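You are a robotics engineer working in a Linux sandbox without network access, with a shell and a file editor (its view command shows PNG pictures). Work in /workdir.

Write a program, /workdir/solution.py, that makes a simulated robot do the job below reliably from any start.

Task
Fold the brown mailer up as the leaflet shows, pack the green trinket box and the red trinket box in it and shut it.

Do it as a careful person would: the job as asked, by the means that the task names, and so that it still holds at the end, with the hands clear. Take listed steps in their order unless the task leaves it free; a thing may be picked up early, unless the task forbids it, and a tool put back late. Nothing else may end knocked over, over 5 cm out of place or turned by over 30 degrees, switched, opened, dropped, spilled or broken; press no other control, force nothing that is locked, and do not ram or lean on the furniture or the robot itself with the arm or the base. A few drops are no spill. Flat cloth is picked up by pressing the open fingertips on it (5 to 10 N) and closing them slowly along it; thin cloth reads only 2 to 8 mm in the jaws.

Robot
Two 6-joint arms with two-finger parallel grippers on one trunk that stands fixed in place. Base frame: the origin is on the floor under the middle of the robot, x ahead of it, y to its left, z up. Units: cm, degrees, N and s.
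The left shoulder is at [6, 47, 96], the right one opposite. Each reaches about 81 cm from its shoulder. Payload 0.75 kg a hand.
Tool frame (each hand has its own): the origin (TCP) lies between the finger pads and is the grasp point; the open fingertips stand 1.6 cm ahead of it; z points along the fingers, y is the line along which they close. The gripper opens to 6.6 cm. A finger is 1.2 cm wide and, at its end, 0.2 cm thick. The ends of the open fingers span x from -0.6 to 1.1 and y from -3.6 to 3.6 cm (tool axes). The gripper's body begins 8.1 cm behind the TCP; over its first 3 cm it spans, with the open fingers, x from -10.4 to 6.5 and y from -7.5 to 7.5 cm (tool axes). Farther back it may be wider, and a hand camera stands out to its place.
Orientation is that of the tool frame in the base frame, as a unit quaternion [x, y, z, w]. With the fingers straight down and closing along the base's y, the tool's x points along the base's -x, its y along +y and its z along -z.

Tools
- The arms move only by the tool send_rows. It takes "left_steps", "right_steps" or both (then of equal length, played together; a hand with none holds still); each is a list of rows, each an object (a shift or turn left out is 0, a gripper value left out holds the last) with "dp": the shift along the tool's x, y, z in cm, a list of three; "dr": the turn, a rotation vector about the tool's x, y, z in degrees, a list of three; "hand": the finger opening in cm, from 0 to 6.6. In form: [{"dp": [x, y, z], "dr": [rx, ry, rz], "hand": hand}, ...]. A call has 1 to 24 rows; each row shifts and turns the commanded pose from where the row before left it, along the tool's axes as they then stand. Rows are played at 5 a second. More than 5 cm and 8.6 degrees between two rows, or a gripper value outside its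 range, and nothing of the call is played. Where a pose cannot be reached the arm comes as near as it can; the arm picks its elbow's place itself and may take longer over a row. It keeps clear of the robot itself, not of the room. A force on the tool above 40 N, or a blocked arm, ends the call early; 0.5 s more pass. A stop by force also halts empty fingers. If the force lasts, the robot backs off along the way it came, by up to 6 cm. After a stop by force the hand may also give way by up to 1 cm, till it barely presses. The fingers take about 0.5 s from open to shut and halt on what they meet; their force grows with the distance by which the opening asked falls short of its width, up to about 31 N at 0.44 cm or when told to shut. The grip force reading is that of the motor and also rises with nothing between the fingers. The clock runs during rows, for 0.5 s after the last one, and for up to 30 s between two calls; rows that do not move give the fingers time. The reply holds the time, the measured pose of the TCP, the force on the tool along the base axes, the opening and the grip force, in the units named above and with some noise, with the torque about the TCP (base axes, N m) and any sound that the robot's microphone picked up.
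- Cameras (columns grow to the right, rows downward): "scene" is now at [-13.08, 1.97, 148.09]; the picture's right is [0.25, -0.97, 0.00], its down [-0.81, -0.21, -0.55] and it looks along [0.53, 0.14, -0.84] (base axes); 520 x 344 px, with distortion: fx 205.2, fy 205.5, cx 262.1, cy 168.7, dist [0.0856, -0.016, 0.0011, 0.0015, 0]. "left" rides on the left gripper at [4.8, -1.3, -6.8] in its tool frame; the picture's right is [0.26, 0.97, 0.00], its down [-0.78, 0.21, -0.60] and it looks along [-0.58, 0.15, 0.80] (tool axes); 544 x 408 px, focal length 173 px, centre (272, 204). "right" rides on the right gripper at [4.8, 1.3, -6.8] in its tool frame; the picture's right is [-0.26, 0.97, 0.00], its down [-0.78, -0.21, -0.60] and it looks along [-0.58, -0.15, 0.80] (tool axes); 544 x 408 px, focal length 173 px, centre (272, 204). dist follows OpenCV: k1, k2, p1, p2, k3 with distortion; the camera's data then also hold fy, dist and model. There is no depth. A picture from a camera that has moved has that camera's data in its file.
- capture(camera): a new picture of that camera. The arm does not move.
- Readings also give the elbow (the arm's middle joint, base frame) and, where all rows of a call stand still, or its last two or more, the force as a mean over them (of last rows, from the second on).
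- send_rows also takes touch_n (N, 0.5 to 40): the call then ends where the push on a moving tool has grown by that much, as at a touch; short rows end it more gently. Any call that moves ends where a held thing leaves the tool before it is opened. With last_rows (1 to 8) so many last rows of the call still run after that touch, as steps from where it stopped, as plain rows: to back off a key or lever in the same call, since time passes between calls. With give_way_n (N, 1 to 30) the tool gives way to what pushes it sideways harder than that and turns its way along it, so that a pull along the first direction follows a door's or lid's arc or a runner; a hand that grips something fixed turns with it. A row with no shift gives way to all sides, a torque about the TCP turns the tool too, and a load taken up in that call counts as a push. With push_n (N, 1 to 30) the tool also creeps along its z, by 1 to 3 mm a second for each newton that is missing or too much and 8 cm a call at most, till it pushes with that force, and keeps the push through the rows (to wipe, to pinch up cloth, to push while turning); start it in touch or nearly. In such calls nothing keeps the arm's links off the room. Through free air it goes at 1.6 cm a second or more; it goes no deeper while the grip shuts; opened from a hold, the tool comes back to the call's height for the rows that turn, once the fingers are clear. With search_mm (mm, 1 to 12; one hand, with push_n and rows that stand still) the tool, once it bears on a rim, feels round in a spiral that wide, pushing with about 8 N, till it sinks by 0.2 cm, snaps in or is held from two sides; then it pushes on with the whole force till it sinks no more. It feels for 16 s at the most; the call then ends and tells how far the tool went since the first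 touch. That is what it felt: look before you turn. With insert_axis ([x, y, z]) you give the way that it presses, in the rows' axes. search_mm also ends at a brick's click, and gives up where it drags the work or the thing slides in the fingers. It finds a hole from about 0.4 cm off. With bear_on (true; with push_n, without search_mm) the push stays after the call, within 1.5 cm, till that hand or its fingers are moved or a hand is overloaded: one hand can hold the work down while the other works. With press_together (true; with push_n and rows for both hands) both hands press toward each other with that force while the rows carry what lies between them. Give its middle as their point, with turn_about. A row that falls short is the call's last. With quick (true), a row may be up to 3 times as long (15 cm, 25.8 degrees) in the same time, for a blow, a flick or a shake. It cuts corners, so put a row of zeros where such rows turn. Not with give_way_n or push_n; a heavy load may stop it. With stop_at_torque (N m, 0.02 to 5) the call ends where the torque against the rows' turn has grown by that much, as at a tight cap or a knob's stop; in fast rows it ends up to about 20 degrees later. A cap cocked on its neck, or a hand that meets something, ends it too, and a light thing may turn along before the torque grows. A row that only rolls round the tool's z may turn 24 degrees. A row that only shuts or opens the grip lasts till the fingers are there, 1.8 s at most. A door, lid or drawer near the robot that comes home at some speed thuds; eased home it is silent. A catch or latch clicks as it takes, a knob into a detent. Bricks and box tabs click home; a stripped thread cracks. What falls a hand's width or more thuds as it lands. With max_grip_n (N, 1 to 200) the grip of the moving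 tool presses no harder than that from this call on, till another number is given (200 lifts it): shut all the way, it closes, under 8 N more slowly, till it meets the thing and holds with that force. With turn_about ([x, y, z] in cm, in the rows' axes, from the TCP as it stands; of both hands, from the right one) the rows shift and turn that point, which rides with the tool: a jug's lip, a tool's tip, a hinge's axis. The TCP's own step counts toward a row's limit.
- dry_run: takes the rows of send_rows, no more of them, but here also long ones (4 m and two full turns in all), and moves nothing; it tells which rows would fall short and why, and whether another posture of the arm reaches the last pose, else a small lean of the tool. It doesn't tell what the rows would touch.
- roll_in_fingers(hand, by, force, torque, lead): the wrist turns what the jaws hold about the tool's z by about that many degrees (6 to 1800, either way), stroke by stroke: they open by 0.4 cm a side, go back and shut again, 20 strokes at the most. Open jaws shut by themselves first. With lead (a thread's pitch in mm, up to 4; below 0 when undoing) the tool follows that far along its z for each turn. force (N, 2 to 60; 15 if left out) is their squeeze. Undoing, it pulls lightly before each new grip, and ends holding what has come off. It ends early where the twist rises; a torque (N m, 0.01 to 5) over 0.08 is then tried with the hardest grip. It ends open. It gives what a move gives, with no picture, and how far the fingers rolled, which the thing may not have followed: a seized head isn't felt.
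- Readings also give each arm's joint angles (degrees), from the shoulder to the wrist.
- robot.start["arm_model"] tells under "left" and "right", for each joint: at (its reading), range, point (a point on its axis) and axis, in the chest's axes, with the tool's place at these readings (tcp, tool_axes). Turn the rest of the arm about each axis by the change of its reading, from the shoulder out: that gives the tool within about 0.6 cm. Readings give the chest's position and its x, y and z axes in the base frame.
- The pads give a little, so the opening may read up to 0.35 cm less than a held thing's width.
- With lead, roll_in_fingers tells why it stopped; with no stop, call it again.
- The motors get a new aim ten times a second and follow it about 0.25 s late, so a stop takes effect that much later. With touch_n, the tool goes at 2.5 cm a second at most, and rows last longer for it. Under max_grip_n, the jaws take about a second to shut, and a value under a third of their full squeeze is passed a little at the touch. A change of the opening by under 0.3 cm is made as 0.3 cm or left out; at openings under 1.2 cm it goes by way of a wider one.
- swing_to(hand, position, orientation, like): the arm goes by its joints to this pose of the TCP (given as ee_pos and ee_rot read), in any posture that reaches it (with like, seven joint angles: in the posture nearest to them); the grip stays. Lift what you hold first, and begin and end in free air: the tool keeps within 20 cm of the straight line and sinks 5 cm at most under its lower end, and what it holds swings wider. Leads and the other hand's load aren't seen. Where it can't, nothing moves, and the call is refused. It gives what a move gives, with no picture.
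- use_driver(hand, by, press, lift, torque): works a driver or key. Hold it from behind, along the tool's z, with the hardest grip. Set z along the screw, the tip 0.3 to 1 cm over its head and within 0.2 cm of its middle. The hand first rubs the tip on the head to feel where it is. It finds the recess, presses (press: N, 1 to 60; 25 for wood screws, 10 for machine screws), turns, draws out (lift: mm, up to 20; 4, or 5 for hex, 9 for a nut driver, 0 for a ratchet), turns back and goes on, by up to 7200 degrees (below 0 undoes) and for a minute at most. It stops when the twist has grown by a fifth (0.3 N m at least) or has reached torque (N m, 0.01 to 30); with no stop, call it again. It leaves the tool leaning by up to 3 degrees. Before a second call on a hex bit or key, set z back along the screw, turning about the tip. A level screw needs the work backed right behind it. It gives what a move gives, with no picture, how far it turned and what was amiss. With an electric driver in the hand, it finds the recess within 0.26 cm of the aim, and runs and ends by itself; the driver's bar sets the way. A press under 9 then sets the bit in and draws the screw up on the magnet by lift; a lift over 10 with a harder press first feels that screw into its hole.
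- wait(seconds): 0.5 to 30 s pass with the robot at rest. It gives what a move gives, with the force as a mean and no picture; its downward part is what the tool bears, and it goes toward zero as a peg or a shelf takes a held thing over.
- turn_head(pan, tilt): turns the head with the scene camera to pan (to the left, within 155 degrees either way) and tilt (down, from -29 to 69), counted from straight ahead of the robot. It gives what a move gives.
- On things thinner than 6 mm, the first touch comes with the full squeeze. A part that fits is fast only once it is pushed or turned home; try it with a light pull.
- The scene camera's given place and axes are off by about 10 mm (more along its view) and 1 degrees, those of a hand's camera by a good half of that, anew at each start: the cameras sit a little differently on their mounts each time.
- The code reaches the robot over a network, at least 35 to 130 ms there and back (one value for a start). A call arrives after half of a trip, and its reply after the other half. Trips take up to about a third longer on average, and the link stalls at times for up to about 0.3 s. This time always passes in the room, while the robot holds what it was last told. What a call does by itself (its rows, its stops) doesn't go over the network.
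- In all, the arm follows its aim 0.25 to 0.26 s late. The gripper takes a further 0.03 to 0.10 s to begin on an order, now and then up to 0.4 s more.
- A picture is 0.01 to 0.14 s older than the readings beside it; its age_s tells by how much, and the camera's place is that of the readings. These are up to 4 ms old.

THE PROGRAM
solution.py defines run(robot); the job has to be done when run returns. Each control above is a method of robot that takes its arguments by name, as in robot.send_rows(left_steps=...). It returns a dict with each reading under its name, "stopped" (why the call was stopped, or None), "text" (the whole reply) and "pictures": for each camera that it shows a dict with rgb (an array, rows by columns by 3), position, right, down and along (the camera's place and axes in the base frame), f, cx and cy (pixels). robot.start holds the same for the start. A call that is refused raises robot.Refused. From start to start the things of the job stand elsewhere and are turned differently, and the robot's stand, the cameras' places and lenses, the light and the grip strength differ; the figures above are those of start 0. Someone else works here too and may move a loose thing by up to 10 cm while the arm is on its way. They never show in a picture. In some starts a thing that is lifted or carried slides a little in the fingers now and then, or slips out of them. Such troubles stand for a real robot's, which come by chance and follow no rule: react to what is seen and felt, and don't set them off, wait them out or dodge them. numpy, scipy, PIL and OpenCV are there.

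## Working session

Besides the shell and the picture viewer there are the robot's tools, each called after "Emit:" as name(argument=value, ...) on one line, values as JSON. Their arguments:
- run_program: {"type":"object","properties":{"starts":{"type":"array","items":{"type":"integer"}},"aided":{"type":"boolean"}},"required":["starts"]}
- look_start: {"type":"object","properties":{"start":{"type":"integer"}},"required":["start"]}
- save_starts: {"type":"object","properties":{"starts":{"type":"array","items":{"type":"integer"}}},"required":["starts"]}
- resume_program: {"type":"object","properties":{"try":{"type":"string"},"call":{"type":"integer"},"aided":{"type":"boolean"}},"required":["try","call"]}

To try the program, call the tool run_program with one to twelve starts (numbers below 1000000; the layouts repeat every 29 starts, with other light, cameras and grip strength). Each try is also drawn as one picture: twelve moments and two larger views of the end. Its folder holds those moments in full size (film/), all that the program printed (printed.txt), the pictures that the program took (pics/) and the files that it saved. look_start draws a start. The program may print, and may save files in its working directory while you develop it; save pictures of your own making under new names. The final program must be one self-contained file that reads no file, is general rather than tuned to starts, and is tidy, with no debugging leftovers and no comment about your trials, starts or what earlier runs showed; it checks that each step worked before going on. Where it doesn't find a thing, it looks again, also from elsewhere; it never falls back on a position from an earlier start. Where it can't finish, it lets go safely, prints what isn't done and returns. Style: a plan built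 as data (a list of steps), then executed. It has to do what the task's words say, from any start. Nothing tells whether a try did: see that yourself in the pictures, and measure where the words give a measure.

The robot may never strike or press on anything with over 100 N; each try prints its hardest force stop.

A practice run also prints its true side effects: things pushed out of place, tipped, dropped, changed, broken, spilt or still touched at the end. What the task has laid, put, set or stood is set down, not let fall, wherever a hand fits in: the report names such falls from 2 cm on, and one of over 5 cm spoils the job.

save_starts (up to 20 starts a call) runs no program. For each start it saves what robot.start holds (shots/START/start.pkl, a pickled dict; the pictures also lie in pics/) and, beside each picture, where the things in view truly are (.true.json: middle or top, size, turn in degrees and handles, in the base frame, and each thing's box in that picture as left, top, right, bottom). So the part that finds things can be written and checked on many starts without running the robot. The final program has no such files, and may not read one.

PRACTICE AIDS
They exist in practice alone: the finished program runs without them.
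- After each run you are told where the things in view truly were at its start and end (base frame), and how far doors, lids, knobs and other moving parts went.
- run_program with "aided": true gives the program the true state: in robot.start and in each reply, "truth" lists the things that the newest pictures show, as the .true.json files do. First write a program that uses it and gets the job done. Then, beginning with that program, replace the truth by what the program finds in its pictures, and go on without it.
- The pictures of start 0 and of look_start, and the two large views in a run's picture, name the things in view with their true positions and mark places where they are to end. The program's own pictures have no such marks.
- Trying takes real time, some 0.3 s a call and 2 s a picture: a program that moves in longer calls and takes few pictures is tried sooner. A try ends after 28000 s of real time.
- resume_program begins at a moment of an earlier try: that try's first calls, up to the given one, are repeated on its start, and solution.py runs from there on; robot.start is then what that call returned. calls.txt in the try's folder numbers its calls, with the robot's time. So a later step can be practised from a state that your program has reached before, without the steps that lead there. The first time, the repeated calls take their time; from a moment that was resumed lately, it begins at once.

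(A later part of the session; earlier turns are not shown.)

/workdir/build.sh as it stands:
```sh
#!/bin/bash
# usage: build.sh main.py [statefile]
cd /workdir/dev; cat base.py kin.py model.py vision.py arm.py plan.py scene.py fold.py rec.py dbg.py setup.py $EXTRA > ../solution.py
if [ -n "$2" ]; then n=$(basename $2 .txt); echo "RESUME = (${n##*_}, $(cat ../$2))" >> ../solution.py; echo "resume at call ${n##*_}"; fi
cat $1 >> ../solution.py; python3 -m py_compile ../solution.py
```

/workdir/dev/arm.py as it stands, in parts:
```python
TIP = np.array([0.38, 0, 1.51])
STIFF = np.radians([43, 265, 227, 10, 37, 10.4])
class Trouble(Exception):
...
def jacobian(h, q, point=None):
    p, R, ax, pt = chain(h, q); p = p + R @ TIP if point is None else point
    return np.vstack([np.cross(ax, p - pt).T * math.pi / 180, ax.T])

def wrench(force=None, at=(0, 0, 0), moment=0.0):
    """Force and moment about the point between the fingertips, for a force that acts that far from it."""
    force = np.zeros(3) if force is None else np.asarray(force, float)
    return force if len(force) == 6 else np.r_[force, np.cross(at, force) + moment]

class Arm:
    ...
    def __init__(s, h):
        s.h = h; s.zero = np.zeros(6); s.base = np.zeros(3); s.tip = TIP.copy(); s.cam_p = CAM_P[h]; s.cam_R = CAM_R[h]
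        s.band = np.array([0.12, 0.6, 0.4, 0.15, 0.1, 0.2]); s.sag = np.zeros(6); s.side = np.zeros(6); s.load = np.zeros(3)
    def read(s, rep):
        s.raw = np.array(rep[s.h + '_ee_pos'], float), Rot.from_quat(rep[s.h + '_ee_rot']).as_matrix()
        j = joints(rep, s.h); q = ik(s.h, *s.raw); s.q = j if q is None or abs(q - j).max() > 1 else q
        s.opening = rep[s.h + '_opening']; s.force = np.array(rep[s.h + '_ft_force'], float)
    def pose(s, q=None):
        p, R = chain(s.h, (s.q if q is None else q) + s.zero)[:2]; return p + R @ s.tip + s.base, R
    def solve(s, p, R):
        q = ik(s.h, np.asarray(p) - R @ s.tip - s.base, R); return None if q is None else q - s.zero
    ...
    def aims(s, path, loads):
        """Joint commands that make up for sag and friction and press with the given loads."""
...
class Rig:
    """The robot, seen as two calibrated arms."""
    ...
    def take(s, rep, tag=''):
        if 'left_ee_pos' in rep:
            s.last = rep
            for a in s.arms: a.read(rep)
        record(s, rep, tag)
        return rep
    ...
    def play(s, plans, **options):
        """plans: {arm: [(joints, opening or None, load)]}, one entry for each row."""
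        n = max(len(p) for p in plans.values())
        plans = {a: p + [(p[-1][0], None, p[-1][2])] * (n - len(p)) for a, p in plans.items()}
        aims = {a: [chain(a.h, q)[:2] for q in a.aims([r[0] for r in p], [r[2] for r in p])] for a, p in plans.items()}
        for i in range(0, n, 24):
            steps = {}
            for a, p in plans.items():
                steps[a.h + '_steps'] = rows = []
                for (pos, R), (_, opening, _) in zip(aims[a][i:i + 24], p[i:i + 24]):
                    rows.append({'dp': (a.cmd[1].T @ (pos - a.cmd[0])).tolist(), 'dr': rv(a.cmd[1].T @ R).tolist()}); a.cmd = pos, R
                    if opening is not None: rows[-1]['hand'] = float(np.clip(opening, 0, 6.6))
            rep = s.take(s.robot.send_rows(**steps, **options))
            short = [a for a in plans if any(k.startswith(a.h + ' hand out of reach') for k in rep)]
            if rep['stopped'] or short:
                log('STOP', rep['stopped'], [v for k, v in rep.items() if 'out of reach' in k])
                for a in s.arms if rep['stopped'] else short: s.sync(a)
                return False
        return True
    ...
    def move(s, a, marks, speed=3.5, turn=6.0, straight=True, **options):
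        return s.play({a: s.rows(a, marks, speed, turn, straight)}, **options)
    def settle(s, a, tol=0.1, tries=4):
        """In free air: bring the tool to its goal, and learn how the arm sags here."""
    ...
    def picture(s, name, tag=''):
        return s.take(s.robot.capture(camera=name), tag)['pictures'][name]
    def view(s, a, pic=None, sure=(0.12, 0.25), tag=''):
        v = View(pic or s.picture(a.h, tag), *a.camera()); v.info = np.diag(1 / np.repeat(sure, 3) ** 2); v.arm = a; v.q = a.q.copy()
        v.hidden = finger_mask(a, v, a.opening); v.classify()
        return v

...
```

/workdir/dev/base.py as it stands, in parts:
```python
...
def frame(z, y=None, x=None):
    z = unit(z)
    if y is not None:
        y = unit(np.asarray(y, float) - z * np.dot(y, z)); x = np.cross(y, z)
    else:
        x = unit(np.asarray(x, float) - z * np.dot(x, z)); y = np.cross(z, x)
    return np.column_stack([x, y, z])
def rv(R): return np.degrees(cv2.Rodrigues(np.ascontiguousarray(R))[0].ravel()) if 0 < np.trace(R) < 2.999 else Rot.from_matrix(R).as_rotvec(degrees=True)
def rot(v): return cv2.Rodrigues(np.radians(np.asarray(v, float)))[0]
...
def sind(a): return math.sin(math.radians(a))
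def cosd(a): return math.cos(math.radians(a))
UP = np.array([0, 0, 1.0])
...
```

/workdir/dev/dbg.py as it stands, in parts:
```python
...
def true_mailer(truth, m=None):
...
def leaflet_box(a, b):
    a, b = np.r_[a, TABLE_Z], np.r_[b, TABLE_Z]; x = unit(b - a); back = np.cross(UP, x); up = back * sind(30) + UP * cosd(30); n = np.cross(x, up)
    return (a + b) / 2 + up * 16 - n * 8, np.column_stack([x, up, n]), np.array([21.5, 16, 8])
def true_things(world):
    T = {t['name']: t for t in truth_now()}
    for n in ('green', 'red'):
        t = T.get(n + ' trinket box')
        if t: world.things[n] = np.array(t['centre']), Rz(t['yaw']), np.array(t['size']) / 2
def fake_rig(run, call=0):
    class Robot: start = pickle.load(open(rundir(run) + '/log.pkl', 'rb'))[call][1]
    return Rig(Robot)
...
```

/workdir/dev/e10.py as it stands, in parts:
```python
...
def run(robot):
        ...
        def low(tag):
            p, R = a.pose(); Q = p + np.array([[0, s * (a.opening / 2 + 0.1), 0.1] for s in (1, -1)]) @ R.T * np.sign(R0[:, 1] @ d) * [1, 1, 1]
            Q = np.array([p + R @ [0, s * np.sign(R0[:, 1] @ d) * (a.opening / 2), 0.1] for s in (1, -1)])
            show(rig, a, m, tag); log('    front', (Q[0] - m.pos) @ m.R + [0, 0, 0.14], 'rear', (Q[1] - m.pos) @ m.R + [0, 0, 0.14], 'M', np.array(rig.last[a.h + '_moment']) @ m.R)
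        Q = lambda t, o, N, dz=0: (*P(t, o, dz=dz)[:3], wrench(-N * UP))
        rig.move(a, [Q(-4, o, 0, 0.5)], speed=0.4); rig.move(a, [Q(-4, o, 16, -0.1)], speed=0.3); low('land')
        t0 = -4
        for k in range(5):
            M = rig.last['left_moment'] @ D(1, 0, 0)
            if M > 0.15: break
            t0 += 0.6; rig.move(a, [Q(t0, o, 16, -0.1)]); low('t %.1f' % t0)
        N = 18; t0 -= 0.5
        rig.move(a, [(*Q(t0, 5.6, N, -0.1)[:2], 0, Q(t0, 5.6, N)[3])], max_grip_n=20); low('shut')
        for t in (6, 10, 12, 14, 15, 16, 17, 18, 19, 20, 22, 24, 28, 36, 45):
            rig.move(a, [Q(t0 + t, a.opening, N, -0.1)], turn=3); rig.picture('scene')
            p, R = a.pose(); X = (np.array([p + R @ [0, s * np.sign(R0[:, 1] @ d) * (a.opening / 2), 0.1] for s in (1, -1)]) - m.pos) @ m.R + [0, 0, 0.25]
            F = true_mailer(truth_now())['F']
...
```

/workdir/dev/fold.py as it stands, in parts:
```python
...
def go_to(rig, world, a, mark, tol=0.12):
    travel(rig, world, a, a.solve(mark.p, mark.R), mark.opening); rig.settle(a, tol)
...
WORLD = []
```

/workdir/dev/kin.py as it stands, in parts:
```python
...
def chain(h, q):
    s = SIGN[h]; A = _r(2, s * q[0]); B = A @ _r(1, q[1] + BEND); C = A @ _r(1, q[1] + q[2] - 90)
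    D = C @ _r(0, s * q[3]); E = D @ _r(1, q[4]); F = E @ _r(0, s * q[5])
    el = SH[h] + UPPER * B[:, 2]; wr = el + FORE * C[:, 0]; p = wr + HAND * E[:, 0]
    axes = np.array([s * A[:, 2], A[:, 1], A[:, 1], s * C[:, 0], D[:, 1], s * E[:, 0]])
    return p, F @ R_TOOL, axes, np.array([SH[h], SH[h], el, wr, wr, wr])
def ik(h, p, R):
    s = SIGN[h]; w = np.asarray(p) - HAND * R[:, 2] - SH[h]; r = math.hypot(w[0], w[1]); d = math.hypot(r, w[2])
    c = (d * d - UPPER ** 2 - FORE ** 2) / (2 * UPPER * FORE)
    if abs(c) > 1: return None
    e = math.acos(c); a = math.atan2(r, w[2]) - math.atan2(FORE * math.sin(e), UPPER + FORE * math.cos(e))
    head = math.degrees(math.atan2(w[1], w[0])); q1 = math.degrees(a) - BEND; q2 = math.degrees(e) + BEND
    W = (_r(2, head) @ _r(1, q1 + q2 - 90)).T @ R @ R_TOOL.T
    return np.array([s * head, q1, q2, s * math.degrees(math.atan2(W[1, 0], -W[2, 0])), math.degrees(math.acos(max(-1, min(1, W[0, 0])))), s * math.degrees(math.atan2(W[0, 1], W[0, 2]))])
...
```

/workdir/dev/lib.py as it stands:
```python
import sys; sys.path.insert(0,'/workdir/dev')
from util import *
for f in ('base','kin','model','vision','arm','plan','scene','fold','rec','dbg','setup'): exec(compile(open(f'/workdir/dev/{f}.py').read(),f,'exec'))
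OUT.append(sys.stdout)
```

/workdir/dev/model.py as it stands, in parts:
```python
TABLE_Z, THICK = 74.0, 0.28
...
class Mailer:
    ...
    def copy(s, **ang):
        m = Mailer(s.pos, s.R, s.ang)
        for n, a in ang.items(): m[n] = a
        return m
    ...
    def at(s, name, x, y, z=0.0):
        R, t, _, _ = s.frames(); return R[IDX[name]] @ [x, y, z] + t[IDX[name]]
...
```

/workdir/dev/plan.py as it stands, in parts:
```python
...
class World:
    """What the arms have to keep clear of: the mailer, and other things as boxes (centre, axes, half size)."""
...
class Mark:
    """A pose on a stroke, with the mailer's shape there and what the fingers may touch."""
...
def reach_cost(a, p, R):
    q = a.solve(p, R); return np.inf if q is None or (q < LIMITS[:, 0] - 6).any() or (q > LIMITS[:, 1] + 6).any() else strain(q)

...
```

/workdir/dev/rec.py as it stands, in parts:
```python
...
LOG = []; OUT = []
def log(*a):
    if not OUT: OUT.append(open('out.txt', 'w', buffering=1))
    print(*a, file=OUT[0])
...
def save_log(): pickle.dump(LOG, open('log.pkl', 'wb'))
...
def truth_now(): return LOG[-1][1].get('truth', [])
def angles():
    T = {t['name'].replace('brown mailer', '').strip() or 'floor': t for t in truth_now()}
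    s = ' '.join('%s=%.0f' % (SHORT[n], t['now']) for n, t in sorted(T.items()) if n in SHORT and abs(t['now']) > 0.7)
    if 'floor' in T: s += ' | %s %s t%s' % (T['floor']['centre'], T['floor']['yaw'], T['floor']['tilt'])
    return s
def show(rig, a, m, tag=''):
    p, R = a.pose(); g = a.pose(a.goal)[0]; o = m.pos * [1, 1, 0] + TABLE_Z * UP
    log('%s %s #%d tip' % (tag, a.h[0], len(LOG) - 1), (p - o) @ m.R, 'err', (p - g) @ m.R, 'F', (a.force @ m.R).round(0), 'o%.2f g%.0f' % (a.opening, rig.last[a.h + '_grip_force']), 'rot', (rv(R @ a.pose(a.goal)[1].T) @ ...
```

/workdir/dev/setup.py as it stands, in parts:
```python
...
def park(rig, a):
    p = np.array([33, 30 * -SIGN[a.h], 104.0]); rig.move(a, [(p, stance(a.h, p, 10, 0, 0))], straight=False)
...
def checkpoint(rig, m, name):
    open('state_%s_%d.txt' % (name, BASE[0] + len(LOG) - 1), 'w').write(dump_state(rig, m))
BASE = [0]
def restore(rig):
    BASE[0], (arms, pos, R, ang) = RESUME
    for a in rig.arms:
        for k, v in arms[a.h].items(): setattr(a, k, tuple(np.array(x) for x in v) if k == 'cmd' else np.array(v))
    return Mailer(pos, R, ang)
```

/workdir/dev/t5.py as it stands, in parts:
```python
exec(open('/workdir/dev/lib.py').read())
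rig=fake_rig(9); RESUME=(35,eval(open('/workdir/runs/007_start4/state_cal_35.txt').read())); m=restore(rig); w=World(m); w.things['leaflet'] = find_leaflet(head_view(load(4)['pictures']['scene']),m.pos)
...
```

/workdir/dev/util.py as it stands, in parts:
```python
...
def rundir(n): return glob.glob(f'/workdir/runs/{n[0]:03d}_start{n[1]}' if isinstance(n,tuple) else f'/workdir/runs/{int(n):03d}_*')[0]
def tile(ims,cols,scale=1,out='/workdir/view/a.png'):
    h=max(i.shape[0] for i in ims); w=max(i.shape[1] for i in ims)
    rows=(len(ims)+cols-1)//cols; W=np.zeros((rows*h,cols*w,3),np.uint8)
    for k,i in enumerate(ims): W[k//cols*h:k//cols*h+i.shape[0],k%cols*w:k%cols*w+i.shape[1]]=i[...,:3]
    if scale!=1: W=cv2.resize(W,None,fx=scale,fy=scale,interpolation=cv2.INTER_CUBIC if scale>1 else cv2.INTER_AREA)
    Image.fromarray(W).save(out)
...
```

```bash
cd /workdir
cd dev; python3 - <<'E'
s=open('arm.py').read()
s=s.replace("s.force = np.array(rep[s.h + '_ft_force'], float)","s.force = np.array(rep[s.h + '_ft_force'], float); s.moment = 100 * np.array(rep[s.h + '_moment'], float)")
old=s[s.index("        for i in range(0, n, 24):"):s.index("            rep = s.take(s.robot.send_rows")]
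new='''        script = []
        for i in range(n):
            gaps = {a: (aims[a][i][0] - a.cmd[0], rv(aims[a][i][1] @ a.cmd[1].T)) for a in plans}
            parts = math.ceil(max(max(np.linalg.norm(d) / 4.9, np.linalg.norm(w) / 8.4, 0.1) for d, w in gaps.values()))
            for _ in range(parts):
                script.append({})
                for a, (d, w) in gaps.items():
                    pos, R = a.cmd; a.cmd = pos + d / parts, rot(w / parts) @ R
                    script[-1][a] = row = {'dp': (R.T @ d / parts).tolist(), 'dr': (R.T @ w / parts).tolist()}
                    if plans[a][i][1] is not None: row['hand'] = float(np.clip(plans[a][i][1], 0, 6.6))
            for a in plans: a.cmd = aims[a][i]
        for i in range(0, len(script), 24):
            steps = {a.h + '_steps': [row[a] for row in script[i:i + 24]] for a in plans}
'''
s=s.replace(old,new)
open('arm.py','w').write(s)
s=open('dbg.py').read()
s+='''TRUE0 = []
def truth_update(rig, world, shoot=True):
    """Angles from the truth; the place from how the truth has changed."""
    if shoot: rig.picture('scene')
    t = true_mailer(truth_now(), TRUE0[-1] if TRUE0 else None); m = world.m.copy(); m.ang = t.ang.copy()
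    if TRUE0: m.pos = m.pos + t.pos - TRUE0[-1].pos; m.R = t.R @ TRUE0[-1].R.T @ m.R
    TRUE0.append(t); world.m = m
    return m
'''
open('dbg.py','w').write(s)
E
cat > nip.py <<'E'

def toe(R, d, opening):
    """The lowest point of the fingertip that is farther along d, from between the fingertips."""
    y = np.sign(R[:, 1] @ d); P = np.array([[x, y * (opening / 2 + t), 0.1] for x in (-0.55, 0.55) for t in (0, 0.2)]) @ R.T
    return np.r_[P[::2].mean(0)[:2], P[:, 2].min()]
def tilt_of(R, d): return math.degrees(math.atan2(-R[2, 1], R[:, 1] @ d) if R[:, 1] @ d > 0 else math.atan2(R[2, 1], -R[:, 1] @ d))
def on_toe(f, d, R, opening, force=0.0, moment=0.0, hand=None):
    off = toe(R, d, opening); return f - off, R, hand, wrench(-force * UP, off, moment * np.cross(UP, d))
def rock(rig, a, d, tilt, force, moment, keep=None):
    """Tilt the hand about its front fingertip, which stays pressed down. Ends early if the jaws shut to under keep."""
    e = np.cross(UP, d)
    for _ in range(6):
        p, R = a.pose(); left = tilt - tilt_of(R, d)
        if abs(left) < 1.2: break
        step = np.clip(left, -17, 17); n = math.ceil(abs(step) / 4.5); f = p + toe(R, d, a.opening); a.goal = a.q.copy()
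        rig.move(a, [on_toe(f, d, rot(e * step * (i + 1) / n) @ R, a.opening, force, moment) for i in range(n)])
        trace(rig, a, 'rock %.1f' % tilt_of(a.pose()[1], d))
        if keep is not None and a.opening < keep: return False
    return True
def stand(rig, a, f, d, R, opening, force):
    """Set both fingertips down, the front one at f, and share the force between them."""
    e = np.cross(UP, d); p = f - toe(R, d, opening); turn = -0.7
    rig.move(a, [(p + 0.7 * UP, R)], speed=0.8); rig.settle(a)
    for _ in range(5):
        rig.move(a, [(p - 0.1 * UP, rot(turn * e) @ R, None, -force * UP)], speed=0.3); lever = -(a.moment @ e) / force
        trace(rig, a, 'stand %.1f lever %.1f' % (tilt_of(a.pose()[1], d), lever))
        if -0.5 < lever < 2.0: break
        turn += np.clip(0.14 * (0.8 - lever), -0.7, 0.7) * (1.5 if abs(lever) > 2.5 else 1)
E
cat >> rec.py <<'E'
def trace(rig, a, tag='', shoot=False):
    if shoot or TRACE: rig.picture('scene')
    show(rig, a, WORLD[0].m, tag)
TRACE = []
E
python3 - <<'E'
s=open('/workdir/dev/rec.py').read()
i=s.index("def show"); j=s.index("def trace")
s=s[:i]+'''def fmt(v, k=1): return ' '.join('%.*f' % (k, x) for x in v)
def show(rig, a, m, tag=''):
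    p, R = a.pose(); g, G = a.pose(a.goal); o = m.pos * [1, 1, 0] + TABLE_Z * UP
    log('%s %s#%d [%s] e[%s] F[%s] M[%s] o%.2f g%.0f' % (tag, a.h[0], BASE[0] + len(LOG) - 1, fmt((p - o) @ m.R), fmt((p - g) @ m.R), fmt(a.force @ m.R, 0), fmt(a.moment @ m.R, 0), a.opening, rig.last[a.h + '_grip_force']), angles(), *[v for k, v in rig.last.items() if 'sound' in k or 'hear' in k])
'''+s[j:]
s=s.replace("""s += ' | %s %s t%s' % (T['floor']['centre'], T['floor']['yaw'], T['floor']['tilt'])""","""s += ' |%s %.0f' % (fmt(T['floor']['centre'][:2]), T['floor']['yaw']) + (' t%d' % T['floor']['tilt'] if T['floor']['tilt'] else '')""")
open('/workdir/dev/rec.py','w').write(s)
E
sed -i 's/fold.py rec.py/fold.py nip.py rec.py/' ../build.sh; sed -i "s/'fold','rec'/'fold','nip','rec'/" lib.py
cat > e11.py <<'E'
def ratchet(rig, w, a, name, spot, d0, reach, side, flip, tilts):
    for stage, tilt in enumerate(tilts):
        m = w.m; d = m.R @ d0; e = np.cross(UP, d); f = m.at('floor', *spot[stage], THICK / 2); th = m[name]
        R = rot(side[stage] * d) @ frame(-UP, y=flip * d); o = min(6.5, reach * cosd(th) + 1.0 + 0.02 * th)
        if stage == 0:
            R = rot(-2.6 * e) @ R; go_to(rig, w, a, Mark(f - toe(R, d, o) + 2.5 * UP, R, o, m)); stand(rig, a, f, d, R, o, 18)
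        else:
            go_to(rig, w, a, Mark(f - toe(R, d, o) + (2 + reach * sind(th)) * UP, R, o, m)); rig.move(a, [on_toe(f + 0.7 * UP, d, R, o)], speed=1.2); rig.settle(a)
            rig.move(a, [on_toe(f - 0.1 * UP, d, R, o, 14)], speed=0.3); trace(rig, a, 'land', True)
        for k in range(4):
            before = a.opening; p, R = a.pose(); f = p + toe(R, d, a.opening); a.goal = a.q.copy(); o = max(0, a.opening - (0.9, 1.6)[stage > 0])
            load = wrench(-18 * UP, 0.8 * d) if stage == 0 else on_toe(f, d, R, o, 18, 10)[3]
            rig.play({a: [(a.solve(*on_toe(f, d, R, a.opening + (o - a.opening) * t)[:2]), 0, load) for t in (0.3, 0.65, 1)]}, max_grip_n=20); trace(rig, a, 'shut', True)
            if rig.last[a.h + '_grip_force'] > 15: break
        rock(rig, a, d, tilt, 16, 22, a.opening - 0.6 if stage == 0 else None); trace(rig, a, 'top', True); rig.view(a, tag='t')
        rock(rig, a, d, tilt - 17, 10, 0); p, R = a.pose(); a.goal = a.q.copy(); o = min(6.5, a.opening + 1.0); f = p + toe(R, d, a.opening)
        rig.move(a, [on_toe(f + 0.3 * UP, d, R, o, hand=o)]); rig.move(a, [(on_toe(f, d, R, o)[0] - 6 * R[:, 2], R)], speed=1.5); truth_update(rig, w); trace(rig, a, 'free'); rig.view(a, tag='t')
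def run(robot):
    try:
        rig = Rig(robot); m = restore(rig); w = World(m); WORLD.append(w); truth_update(rig, w); true_things(w); w.things['leaflet'] = leaflet_box((36.9, 46.2), (75, 28.5))
        for x in rig.arms: park(rig, x)
        a = rig.left; d = m.R[:, 1]; f = m.at('floor', -2.5, -5.3, 0)
        flip = min((1, -1), key=lambda s: max(reach_cost(a, f, rot(t * np.cross(UP, d)) @ frame(-UP, y=s * d)) for t in (0, 20, 45)))
        ratchet(rig, w, a, 'F', [(-2.5, -5.35), (-2.5, -5.3), (-2.5, -5.25)], np.array([0, 1.0, 0]), 5.32, (0, 0, 0), flip, (48, 45, 18))
        checkpoint(rig, w.m, 'F')
    finally:
        save_log()
E
cd ..; ./build.sh e11.py runs/007_start4/state_cal_35.txt
```

```text
resume at call 35
```

Emit:
resume_program(try="007_start4", call=35, aided=true)

```text
start 4: the program ran to its end; ended at 128 s after 74 calls; force stops 0; side effects: none; picture: runs/017_start4/film.png
truly, at the start (base frame, cm): brown mailer middle [36.8, 13.6, 74.1], turned -76.0 degrees; green trinket box middle [57.3, -11.4, 75.7], turned 76.0 degrees; brown mailer inside top [37.2, 13.7, 74.3], turned -76.0 degrees; red trinket box middle [59.2, -4.3, 75.7], turned 76.0 degrees; brown mailer front wall middle [28.8, 11.6, 74.1], turned to 0.0 degrees (shut 90.0, open 0.0); brown mailer left front ear middle [26.4, 21.8, 74.1], turned to -0.0 degrees (shut 90.0, open 0.0); brown mailer left outer wall middle [34.2, 24.3, 74.1], turned to -0.0 degrees (shut 90.0, open 0.0); brown mailer left wall top middle [33.5, 27.2, 74.1], turned to 0.0 degrees (shut 90.0, open 0.0); brown mailer left inner wall middle [32.8, 30.0, 74.1], turned to 0.0 degrees (shut 90.0, open 0.0); brown mailer back wall middle [44.9, 15.6, 74.1], turned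 to -0.0 degrees (shut 90.0, open 0.0); brown mailer left back ear middle [42.3, 25.7, 74.1], turned to 0.0 degrees (shut 90.0, open 0.0); brown mailer right front ear middle [31.4, 1.5, 74.1], turned to -0.0 degrees (shut 90.0, open 0.0); brown mailer right outer wall middle [39.5, 2.9, 74.1], turned to -0.0 degrees (shut 90.0, open 0.0); brown mailer right wall top middle [40.2, 0.0, 74.1], turned to 0.0 degrees (shut 90.0, open 0.0); brown mailer right back ear middle [47.3, 5.4, 74.1], turned to 0.0 degrees (shut 90.0, open 0.0); brown mailer lid middle [52.8, 17.5, 74.1], turned to -0.0 degrees (shut 90.0, open 0.0)
truly, at the end (base frame, cm): brown mailer middle [36.8, 13.3, 74.2], turned -80.0 degrees; green trinket box middle [57.3, -11.4, 75.7], turned 76.0 degrees; brown mailer inside top [37.2, 13.3, 74.3], turned -80.0 degrees; red trinket box middle [59.2, -4.3, 75.7], turned 76.0 degrees; brown mailer front wall middle [29.0, 11.9, 75.4], turned to 27.6 degrees (shut 90.0, open 0.0); brown mailer left front ear middle [27.3, 22.2, 75.3], turned to 0.0 degrees (shut 90.0, open 0.0); brown mailer right front ear middle [30.8, 1.6, 75.3], turned to 0.0 degrees (shut 90.0, open 0.0); brown mailer left outer wall middle [34.9, 24.1, 74.2], turned to 0.5 degrees (shut 90.0, open 0.0); brown mailer left wall top middle [34.4, 27.0, 74.2], turned to -0.0 degrees (shut 90.0, open 0.0); brown mailer right outer wall middle [38.7, 2.4, 74.2], turned to 0.2 degrees (shut 90.0, open 0.0); brown mailer left inner wall middle [33.9, 29.9, 74.2], turned to -0.0 degrees (shut 90.0, open 0.0); brown mailer back wall middle [45.0, 14.7, 74.2], turned to -0.0 degrees (shut 90.0, open 0.0); brown mailer right wall top middle [39.2, -0.5, 74.2], turned to -0.0 degrees (shut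 90.0, open 0.0); brown mailer left back ear middle [43.1, 25.0, 74.2], turned to 0.2 degrees (shut 90.0, open 0.0); brown mailer right inner wall middle [39.7, -3.4, 74.2], turned to -0.0 degrees (shut 90.0, open 0.0); brown mailer right back ear middle [46.6, 4.3, 74.2], turned to 0.1 degrees (shut 90.0, open 0.0)
truly, parts that move: brown mailer front wall turns from 90 (shut) to 0 (open) degrees: 0 at the start, 0 to 60.6 on the way, 27.6 at the end; brown mailer left front ear turns from 90 (shut) to 0 (open) degrees: -0 at the start, -0 to -0 on the way, 0 at the end; brown mailer left outer wall turns from 90 (shut) to 0 (open) degrees: -0 at the start, -0 to 0.5 on the way, 0.5 at the end; brown mailer left wall top turns from 90 (shut) to 0 (open) degrees: 0 at the start, -0.1 to 0 on the way, -0 at the end; brown mailer left inner wall turns from 90 (shut) to 0 (open) degrees: 0 at the start, 0 to 0 on the way, -0 at the end; brown mailer back wall turns from 90 (shut) to 0 (open) degrees: -0 at the start, -0.2 to -0 on the way, -0 at the end; brown mailer left back ear turns from 90 (shut) to 0 (open) degrees: 0 at the start, 0 to 0.2 on the way, 0.2 at the end; brown mailer right front ear turns from 90 (shut) to 0 (open) degrees: -0 at the start, -0 to -0 on the way, 0 at the end
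```

```bash
cd /workdir; cat runs/017_start4/out.txt
```

```text
stand -2.7 lever 2.0 l#49 [-2.9 -8.6 0.1] e[-0.4 -0.1 -0.0] F[-3 -1 28] M[36 36 -1] o6.29 g0  |36.8 13.6 -76
stand -2.7 lever 1.9 l#50 [-2.9 -8.6 0.1] e[-0.4 -0.1 -0.0] F[-3 0 27] M[34 31 1] o6.29 g0  |36.8 13.6 -76
shut l#52 [-2.9 -8.4 0.1] e[0.0 -0.2 0.0] F[-4 -1 24] M[71 25 -10] o5.12 g19  |36.6 13.5 -76
rock 14.6 l#53 [-2.8 -8.3 0.9] e[0.1 -0.0 -0.0] F[-1 -2 17] M[56 8 14] o5.07 g17 F=17 |36.6 13.5 -76
rock 29.5 l#54 [-2.8 -8.0 1.6] e[-0.0 -0.0 -0.1] F[-3 -5 23] M[47 18 41] o5.02 g18 F=32 |36.6 13.5 -76
rock 42.7 l#55 [-2.9 -7.5 2.1] e[-0.1 -0.0 -0.1] F[-1 -8 28] M[36 40 57] o5.02 g18 F=45 |36.6 13.5 -76
rock 44.9 l#56 [-2.9 -7.4 2.2] e[-0.0 -0.0 -0.1] F[-2 -7 27] M[25 44 72] o5.02 g18 F=47 |36.7 13.5 -77
rock 45.7 l#57 [-2.9 -7.3 2.2] e[-0.0 -0.1 -0.1] F[-3 -10 28] M[17 45 77] o5.02 g18 F=48 |36.7 13.5 -77
rock 45.8 l#58 [-2.9 -7.3 2.2] e[-0.0 -0.0 -0.0] F[-3 -10 28] M[13 36 74] o5.02 g18 F=48 |36.7 13.5 -77
top l#59 [-2.9 -7.3 2.2] e[-0.0 -0.0 -0.0] F[-3 -10 28] M[13 36 74] o5.02 g18 F=48 |36.7 13.5 -77
STOP stopped in row 4 (left hand): the held thing left the tool; the commanded pose is now the measured one []
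rock 34.4 l#61 [-3.4 -7.0 1.3] e[0.0 0.0 0.0] F[-1 -0 -1] M[6 -2 3] o1.17 g0 F=19 |36.6 13.5 -79
rock 28.9 l#62 [-3.6 -5.9 0.8] e[-0.2 1.2 -0.5] F[4 3 -3] M[-5 6 1] o0.00 g25 F=19 |36.6 13.5 -79
rock 28.9 l#63 [-3.6 -4.9 0.5] e[0.0 0.9 -0.3] F[-4 -3 1] M[4 -7 9] o0.00 g25 F=19 |36.6 13.5 -79
rock 29.1 l#64 [-3.5 -4.3 0.4] e[0.1 0.6 -0.1] F[-4 -4 4] M[-3 -3 5] o0.00 g25 F=19 |36.9 13.5 -79
rock 29.1 l#65 [-3.3 -4.0 0.4] e[0.1 0.4 -0.0] F[-5 -4 5] M[-6 1 8] o0.00 g26 F=19 |37.2 13.5 -79
rock 29.2 l#66 [-3.2 -3.5 0.4] e[0.1 0.4 -0.0] F[-5 -5 5] M[3 -4 9] o0.00 g25 F=19 |37.5 13.4 -79
free l#69 [-2.3 -2.4 6.5] e[0.4 0.3 0.6] F[1 -1 -2] M[-2 -10 -1] o0.99 g0 F=19 |38.2 13.3 -80
land l#76 [-2.7 -8.8 0.4] e[-0.2 -0.3 0.1] F[-1 1 21] M[58 26 8] o6.40 g0 F=19 |38.2 13.3 -80
shut l#78 [-2.6 -8.7 0.4] e[0.1 -0.7 0.1] F[-4 -0 19] M[47 5 -21] o4.89 g19 F=19 |37.6 13.2 -80
rock 18.9 l#79 [-2.6 -8.5 1.1] e[0.0 0.0 -0.1] F[-3 -1 18] M[45 38 19] o4.86 g19 F=35 |37.6 13.2 -80
rock 33.7 l#80 [-2.5 -8.2 1.7] e[0.1 -0.0 -0.0] F[-2 -5 23] M[41 21 21] o4.76 g19 F=50 |37.6 13.2 -80
rock 41.7 l#81 [-2.5 -7.9 2.0] e[-0.0 -0.0 -0.1] F[-2 -7 26] M[33 36 40] o4.73 g18 F=58 |37.6 13.2 -80
rock 42.6 l#82 [-2.5 -7.8 2.1] e[0.0 -0.0 -0.0] F[-3 -9 27] M[19 35 64] o4.73 g18 F=59 |37.6 13.2 -80
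rock 42.9 l#83 [-2.5 -7.8 2.1] e[-0.0 -0.0 -0.0] F[-4 -8 28] M[19 45 64] o4.73 g18 F=60 |37.6 13.2 -80
rock 42.9 l#84 [-2.5 -7.8 2.1] e[-0.0 -0.0 -0.1] F[-4 -9 27] M[17 44 58] o4.73 g18 F=61 |37.6 13.2 -80
top l#85 [-2.5 -7.8 2.1] e[-0.0 -0.0 -0.1] F[-4 -9 27] M[17 44 58] o4.73 g18 F=61 |37.6 13.2 -80
rock 27.7 l#87 [-2.5 -8.4 1.9] e[-0.0 -0.2 0.3] F[-2 -2 15] M[7 32 11] o4.08 g17 F=48 |37.6 13.1 -80
free l#90 [-1.4 -5.8 7.1] e[0.1 -0.3 -0.4] F[-0 -1 -2] M[-3 -11 2] o5.07 g0 F=31 |37.6 13.3 -80
land l#99 [-2.8 -8.7 0.3] e[-0.3 -0.4 0.1] F[-1 1 22] M[77 14 -3] o6.19 g1 F=25 |37.6 13.3 -80
shut l#101 [-2.8 -8.6 0.4] e[-0.0 -0.7 0.1] F[-3 -1 18] M[46 4 -18] o4.58 g18 F=26 |36.9 13.2 -80
rock 17.8 l#102 [-2.8 -8.4 1.0] e[0.1 0.0 -0.0] F[-1 0 16] M[41 18 13] o4.55 g20 F=42 |36.9 13.2 -80
top l#103 [-2.8 -8.4 1.0] e[0.1 0.0 -0.0] F[-1 0 16] M[41 18 13] o4.55 g20 F=42 |36.9 13.2 -80
rock 1.4 l#105 [-2.8 -8.9 0.8] e[-0.0 -0.3 0.5] F[-0 0 12] M[33 6 -15] o3.56 g20 F=31 |36.9 13.2 -80
free l#108 [-2.9 -8.6 6.8] e[-0.2 -0.2 -0.1] F[-1 0 -3] M[-2 -4 6] o4.55 g0 F=28 |36.8 13.3 -80
```

```bash
cd /workdir; cat > dev/t9.py <<'E'
exec(open('/workdir/dev/lib.py').read())
L=pickle.load(open(rundir(17)+'/log.pkl','rb'))
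for i,(t,rep,arms) in enumerate(L):
    if 'left_ee_pos' not in rep or i<10 or i>52: continue
    A=arms['left']; q=A['q']; qc=ik('left',*A['cmd']); p=chain('left',q)[0]
    J=jacobian('left',q,p); w=np.r_[rep['left_ft_force'],100*np.array(rep['left_moment'])]
    tau=-J.T@(w*np.repeat([180/np.pi,1],3))/100
    print(i+35,'q',q.round(0),'d',(qc-q).round(1),'tau/K',(tau/STIFF).round(1),'goal-q',(A['goal']-q).round(1),'sd',A['side'].round(0).astype(int))
print(A['sag'])
E
python3 dev/t9.py | sed 's/\. / /g; s/  */ /g' | head -32
```

```text
45 q [ 60 29 111 -7 37 -16.] d [-0.4 -0.4 -0.4 -0.2 -0.2 0 ] tau/K [ 0.3 -0 -0.1 -0.1 -0.6 -0.2] goal-q [-0.1 0.1 -0.2 -0.2 0.3 0.2] sd [-1 1 1 -1 -1 1]
46 q [ 60 30 110 -7 37 -16.] d [-0.3 -0.5 -0.9 -0.3 0 0.3] tau/K [ 0 -0.1 -0.3 -0.1 -1.1 0.1] goal-q [ 0 -0.1 0.2 -0.1 0.2 0.2] sd [-1 1 -1 -1 1 1]
47 q [ 60 30 110 -7 37 -16.] d [-0.3 -0.5 0 0.1 0.1 0.1] tau/K [-0.3 0.1 0.2 -0.3 0.6 0 ] goal-q [ 0 -0.1 0.2 0.4 0 -0.1] sd [-1 1 1 -1 1 1]
48 q [ 60 30 110 -7 38 -15.] d [-0.4 -1.8 0.2 0.4 -0.4 -0.6] tau/K [-0.5 -0 0.3 -0.3 1.2 -0 ] goal-q [-0 -0.1 0.2 0.3 -0.4 -0.4] sd [-1 -1 1 1 1 -1]
49 q [ 60 31 111 -7 36 -14.] d [ 0.2 1.1 0.7 0.6 -0.6 -0 ] tau/K [ 0.1 2.2 1 3 -0.9 0.3] goal-q [ 0.3 0 -0.2 -0.7 -0.7 -0.3] sd [ 1 1 1 1 -1 1]
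50 q [ 60 30 111 -7 36 -14.] d [ 0.3 1.1 0.7 0.3 -0.5 0.2] tau/K [ 0.6 2.2 1 3.3 -1 0.1] goal-q [ 0.3 0.1 -0.2 -0.9 -0.6 -0.1] sd [ 1 1 1 -1 -1 1]
51 q [ 59 31 110 -6 37 -15.] d [-0.3 1.1 0.2 0.7 0.1 0.1] tau/K [-0 1.9 0.8 4 -1 0.8] goal-q [ 0.1 0 0 -1.2 -0.1 0.3] sd [-1 1 -1 1 0 -1]
53 q [ 51 33 104 14 48 -37.] d [-0.6 0.9 0.1 0.4 0 -0.9] tau/K [-0.4 1.4 0.7 -1.4 -0.7 -0.9] goal-q [-0.2 0 0.1 0.4 0.1 -0.6] sd [-1 1 -1 1 1 -1]
54 q [ 45 39 96 24 63 -49.] d [-1.4 1.3 -0.2 -1 -0.4 -1.2] tau/K [-1.6 1.8 0.5 -7.8 -3.4 -2.6] goal-q [-1.1 0.5 -0.1 2.1 0.9 -0.7] sd [-1 1 -1 1 1 -1]
55 q [ 41 47 87 28 77 -55.] d [-2 1.9 -0.4 -1.9 -0.9 -1.7] tau/K [ -3 2.1 0.4 -14.4 -5.9 -4 ] goal-q [-1.7 1.1 -0.1 3.4 1.4 -1.1] sd [-1 1 -1 1 1 -1]
56 q [ 41 49 84 28 81 -55.] d [-1.7 1.7 -0.2 -2.5 -1.5 -2 ] tau/K [ -2.3 2 0.3 -14.2 -6.2 -4.7] goal-q [-1.4 0.8 0 2.8 1 -1.3] sd [-1 1 -1 1 1 -1]
57 q [ 41 50 82 27 83 -55.] d [-1.3 1.7 -0.6 -3.2 -1.5 -1.7] tau/K [ -3.5 2 0.1 -16.1 -7 -4.9] goal-q [-1 0.8 -0.4 1.8 1.1 -0.9] sd [-1 1 -1 1 1 -1]
58 q [ 42 50 81 26 84 -55.] d [-1.3 1.6 -0.5 -3 -1.6 -1.3] tau/K [ -3.5 2 0.2 -16.8 -7 -4.4] goal-q [-1 0.7 -0.2 1.9 1 -0.5] sd [-1 1 -1 1 1 -1]
61 q [ 44 45 87 20 75 -51.] d [ 1.6 -3.3 2.9 -2.8 -4.8 3 ] tau/K [-0.1 -0.1 -0.1 0.3 -0 -0.2] goal-q [ 1.7 -2.5 2.5 -0.7 -3.5 3 ] sd [ 1 -1 1 -1 -1 1]
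62 q [ 45 44 88 15 71 -50.] d [ 0.4 -1.2 1 -0.1 -0.6 0.4] tau/K [ 0.6 -0 0.4 -0 1.7 -0.1] goal-q [ 0.5 -0.4 0.6 2.4 0.9 0.3] sd [ 1 -1 1 -1 -1 1]
63 q [ 44 45 87 15 71 -51.] d [-0.2 0.3 -0.1 -0.4 -0.1 -0.1] tau/K [-0.3 -0.1 -0.4 0.1 -1.3 -0.3] goal-q [ 0.2 -0 0.3 1.8 1.2 0.2] sd [-1 1 -1 1 1 -1]
64 q [ 44 46 85 15 72 -53.] d [-0.5 0.6 -0.3 -0.7 -0.2 -0 ] tau/K [-1 0.1 -0.4 -1.6 -2.1 -0.1] goal-q [-0.2 0.3 0.1 1.5 1.1 0.3] sd [-1 1 -1 1 1 -1]
65 q [ 44 46 84 14 72 -54.] d [-0.7 0.9 -0.6 -0.7 -0.1 -0.2] tau/K [-0.8 0.2 -0.4 -1.4 -2.5 -0.3] goal-q [-0.4 0.5 -0.2 1.4 1.2 0.1] sd [-1 1 -1 1 1 -1]
66 q [ 43 47 83 14 73 -55.] d [-0.6 0.8 -0.6 -0.7 -0.2 -0.1] tau/K [-1.2 0.2 -0.4 -1.9 -2.5 -0.4] goal-q [-0.3 0.5 -0.1 1.3 1.1 0.2] sd [-1 1 -1 1 1 -1]
67 q [ 43 45 84 14 73 -55.] d [ 0.2 -1.3 0.8 0.1 -0.1 0.1] tau/K [ 0.3 0 0.4 -0 1.9 0.2] goal-q [ 0.3 0.4 0.8 -0.1 -0.2 -0.1] sd [ 1 -1 1 1 1 1]
68 q [ 42 43 76 13 83 -54.] d [-0.1 -1 -0.5 -0.6 0.3 0.8] tau/K [-0.7 -0.2 -0.1 -1.1 0.3 0.3] goal-q [ 0.2 0.7 0.3 -0.5 0.2 0.5] sd [-1 -1 -1 -1 1 1]
71 q [ 56 25 107 -3 44 -26.] d [ 0.3 -1 0.8 -0 -0.4 0.3] tau/K [0.2 0.1 0.5 0.5 1.6 0.1] goal-q [ 0.4 0.7 0.7 0.1 -0.3 0.1] sd [ 1 -1 1 -1 -1 1]
72 q [ 57 26 108 -3 44 -26.] d [ 0.4 0.3 0.6 0.1 -0.3 0.4] tau/K [ 0.2 0.1 -0 0.8 -0.2 0.4] goal-q [ 0.1 0.4 -0.2 -0.2 0.1 0 ] sd [ 1 1 1 1 -1 1]
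73 q [ 57 26 108 -3 44 -25.] d [ 0.4 0.3 -0.1 0.1 -0.1 -0.1] tau/K [ 0.1 0 -0.2 -0.1 -0.8 -0.1] goal-q [ 0 0 -0 0.2 0 -0.5] sd [ 1 1 -1 -1 1 1]
74 q [ 57 30 108 -3 39 -25.] d [ 0.4 0.3 0.6 -0.1 -0.1 0.2] tau/K [ 0.2 0.2 0.1 0.1 -0 -0.3] goal-q [-0 0.1 -0.1 0 0.2 -0.2] sd [ 1 1 1 -1 -1 1]
75 q [ 57 31 108 -1 38 -25.] d [ 0.7 1.7 1.2 0.4 -0.4 0.4] tau/K [ 1 1.8 1 3.4 -0.1 -0.3] goal-q [ 0.3 0.2 -0.2 -1.7 -0.5 -0.1] sd [ 1 1 1 1 -1 1]
77 q [ 56 31 108 1 39 -27.] d [-0.1 2 0.7 0.5 -0.1 0.3] tau/K [ 0.3 1.5 0.6 3.3 -0.7 1.2] goal-q [-0.3 0.2 -0.2 -1.7 -0.4 0.2] sd [-1 1 -1 1 1 -1]
79 q [ 48 36 100 16 54 -44.] d [-0.1 1.7 0.7 -0.3 -0.4 -0.7] tau/K [ 0.1 1.4 0.5 -1.1 -1.8 -1.6] goal-q [-0.3 -0 0.1 0.6 0.2 -0.6] sd [-1 1 -1 1 1 -1]
80 q [ 43 43 90 24 70 -53.] d [-1 2 0.8 -1.5 -1.3 -0.5] tau/K [-1.9 1.8 0.5 -8 -4 -1.7] goal-q [-1.2 0.4 0.3 2.3 0.5 -0.2] sd [-1 1 -1 1 1 -1]
81 q [ 41 48 82 26 80 -55.] d [-1.4 2.5 0.3 -2 -1.3 -1.2] tau/K [ -2.2 2 0.4 -11.2 -5.6 -3.1] goal-q [-1.5 0.9 -0.1 3.1 1.2 -0.8] sd [-1 1 -1 1 1 -1]
82 q [ 42 50 80 25 82 -55.] d [-0.9 2.5 0.2 -2.8 -1.5 -1.3] tau/K [ -2.7 2 0.2 -13.5 -6.3 -4.1] goal-q [-1.1 0.8 -0.3 2.1 1.1 -0.8] sd [-1 1 -1 1 1 -1]
83 q [ 42 50 79 24 84 -55.] d [-0.8 2.3 0.3 -2.8 -1.8 -1.2] tau/K [ -2.1 2 0.2 -12.2 -6.7 -4.4] goal-q [-1 0.6 -0.2 1.9 0.8 -0.6] sd [-1 1 -1 1 1 -1]
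```

```bash
cd /workdir; cat > dev/t9.py <<'E'
exec(open('/workdir/dev/lib.py').read())
def data(runs):
    out=[]
    for n in runs:
        L=pickle.load(open(rundir(n)+'/log.pkl','rb')); prev={}
        for i,(t,rep,arms) in enumerate(L):
            if 'left_ee_pos' not in rep or i<2 or rep.get('stopped') or any('reach' in k for k in rep): continue
            for h in ('left','right'):
                A=arms[h]
                if 'cmd' not in A: continue
                q=A['q']; qc=ik(h,*A['cmd']); p,R,ax,pt=chain(h,q)
                if qc is None or abs(qc-q).max()>12 or (h in prev and np.allclose(prev[h],qc)): continue
                mv=np.clip((qc-prev.get(h,qc))/0.3,-1,1); prev[h]=qc
                J=jacobian(h,q,p); w=np.r_[rep[h+'_ft_force'],100*np.array(rep[h+'_moment'])]
                tau=-J.T@(w*np.repeat([180/np.pi,1],3))/100
                G=[np.cross(ax,X-pt)[:,2]/100*(np.arange(6)<k) for X,k in ((pt[2],2),(pt[3],3),(p-10*R[:,2],6),(p-10*R[:,2]+5*R[:,0],6))]
                out.append((n,h,qc-q,tau,np.array(G).T,mv,q))
    return out
D=data([8,9,10,11,12,13,14,15,16,17]); print(len(D))
for j in range(6):
    d=np.array([x[2][j] for x in D]); t=np.array([x[3][j] for x in D]); G=np.array([x[4][j] for x in D]); mv=np.array([x[5][j] for x in D])
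    A=np.c_[t,G,mv,np.ones(len(t))]; w=np.ones(len(t))
    for _ in range(5):
        c=np.linalg.lstsq(A*w[:,None],d*w,rcond=1e-6)[0]; r=d-A@c; w=1/np.sqrt(1+(r/0.3)**2)
    print(j,'K %.1f'%(180/np.pi/c[0]),c[1:].round(2),'res',np.percentile(abs(r),[50,90]).round(2),'tau range',t.min().round(1),t.max().round(1))
im=np.full((600,900,3),255,np.uint8)
for j in range(6):
    d=np.array([x[2][j] for x in D]); t=np.array([x[3][j] for x in D]); sx=130/abs(d).max(); sy=130/abs(t).max(); o=np.array([150+300*(j%3),150+300*(j//3)])
    cv2.line(im,(o[0]-140,o[1]),(o[0]+140,o[1]),(0,0,0)); cv2.line(im,(o[0],o[1]-140),(o[0],o[1]+140),(0,0,0)); cv2.putText(im,'%d: d%.1f t%.1f'%(j,abs(d).max(),abs(t).max()),(o[0]-140,o[1]-130),0,.45,(0,0,0))
    for x,a,b in zip(D,d,t): cv2.circle(im,(int(o[0]+a*sx),int(o[1]-b*sy)),2,(255,0,0) if x[1]=='left' else (0,0,255),-1)
tile([im],1)
E
python3 dev/t9.py
```

```text
398
0 K 84.3 [ 0.    0.    0.    0.    0.2  -0.05] res [0.16 0.43] tau range -3.9 3.5
1 K 281.2 [ 0.73 -4.55  7.61 -0.6   0.6   0.3 ] res [0.24 0.72] tau range -2.2 12.9
2 K 242.7 [-0.    2.37  0.22 -0.56  0.11  0.07] res [0.21 0.57] tau range -5.4 7.8
3 K 61.8 [-0.    0.   -3.8   2.25  0.17  0.11] res [0.21 0.54] tau range -2.9 1.3
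4 K 232.1 [ 0.    0.   -0.35 -1.4   0.12 -0.03] res [0.2  0.52] tau range -5.4 2.9
5 K 28.2 [ 0.    0.    0.    8.03  0.24 -0.09] res [0.21 0.63] tau range -0.9 0.3
```

View /workdir/view/a.png

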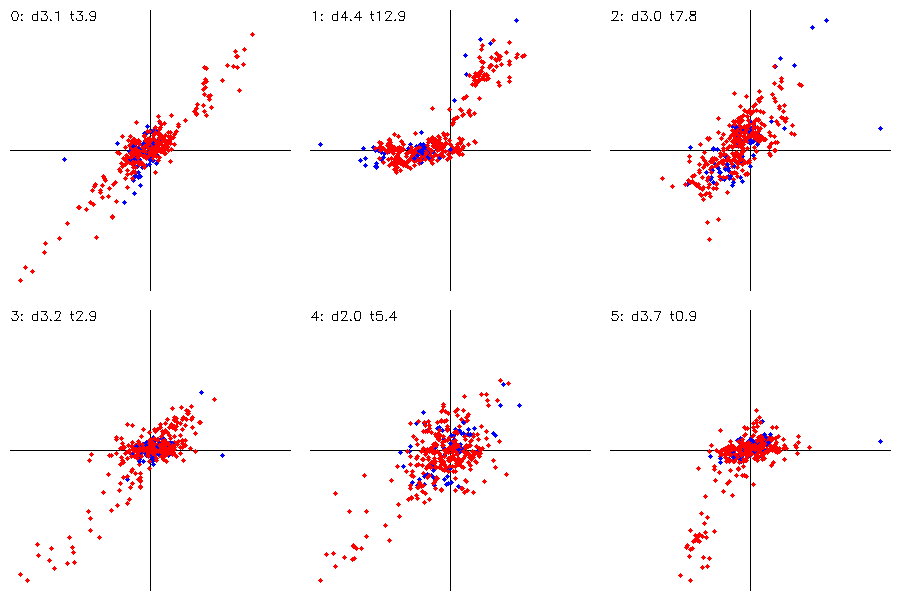

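```bash
cd /workdir
cd dev; python3 - <<'E'
s=open('arm.py').read()
s=s.replace("[43, 265, 227, 10, 37, 10.4]","[75, 275, 235, 52, 190, 25]")
s=s.replace("s.band = np.array([0.12, 0.6, 0.4, 0.15, 0.1, 0.2])","s.band = np.array([0.2, 0.6, 0.25, 0.17, 0.12, 0.24])")
open('arm.py','w').write(s)
s=open('e11.py').read()
i=s.index("        rock(rig, a, d, tilt - 17"); j=s.index("def run")
s=s[:i]+'''        p, R = a.pose(); a.goal = a.q.copy(); o = min(6.5, a.opening + 1.0) if a.opening > 1 else 3.6; f = p + toe(R, d, a.opening)
        rig.move(a, [on_toe(f, d, R, a.opening + (o - a.opening) * t, 6, hand=a.opening + (o - a.opening) * t) for t in (0.25, 0.5, 0.75, 1)]); trace(rig, a, 'open', True)
        R2 = rot(-min(tilt, 25) * e) @ R; rig.move(a, [(on_toe(f, d, R, o)[0] - 2.5 * R[:, 2], R), (on_toe(f, d, R2, o)[0] + 6 * UP, R2)], speed=1.5); truth_update(rig, w); trace(rig, a, 'free'); rig.view(a, tag='t')
        checkpoint(rig, w.m, name + str(stage))
'''+s[j:]
s=s.replace("[(-2.5, -5.35), (-2.5, -5.3), (-2.5, -5.25)]","[(-2.5, -5.35), (-2.5, -5.4), (-2.5, -5.3), (-2.5, -5.3)]").replace("(0, 0, 0), flip, (48, 45, 18))","(0, 0, 0, 0), flip, (55, 55, 22, 32))")
s=s.replace("o = min(6.5, reach * cosd(th) + 1.0 + 0.02 * th)","o = min(6.5, max(3, reach * cosd(th) + 1.0 + 0.02 * th))")
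s=s.replace("        checkpoint(rig, w.m, 'F')\n","        robot.wait(seconds=20); truth_update(rig, w); log(angles())\n")
open('e11.py','w').write(s)
E
cd ..; ./build.sh e11.py runs/007_start4/state_cal_35.txt
```

```text
resume at call 35
```

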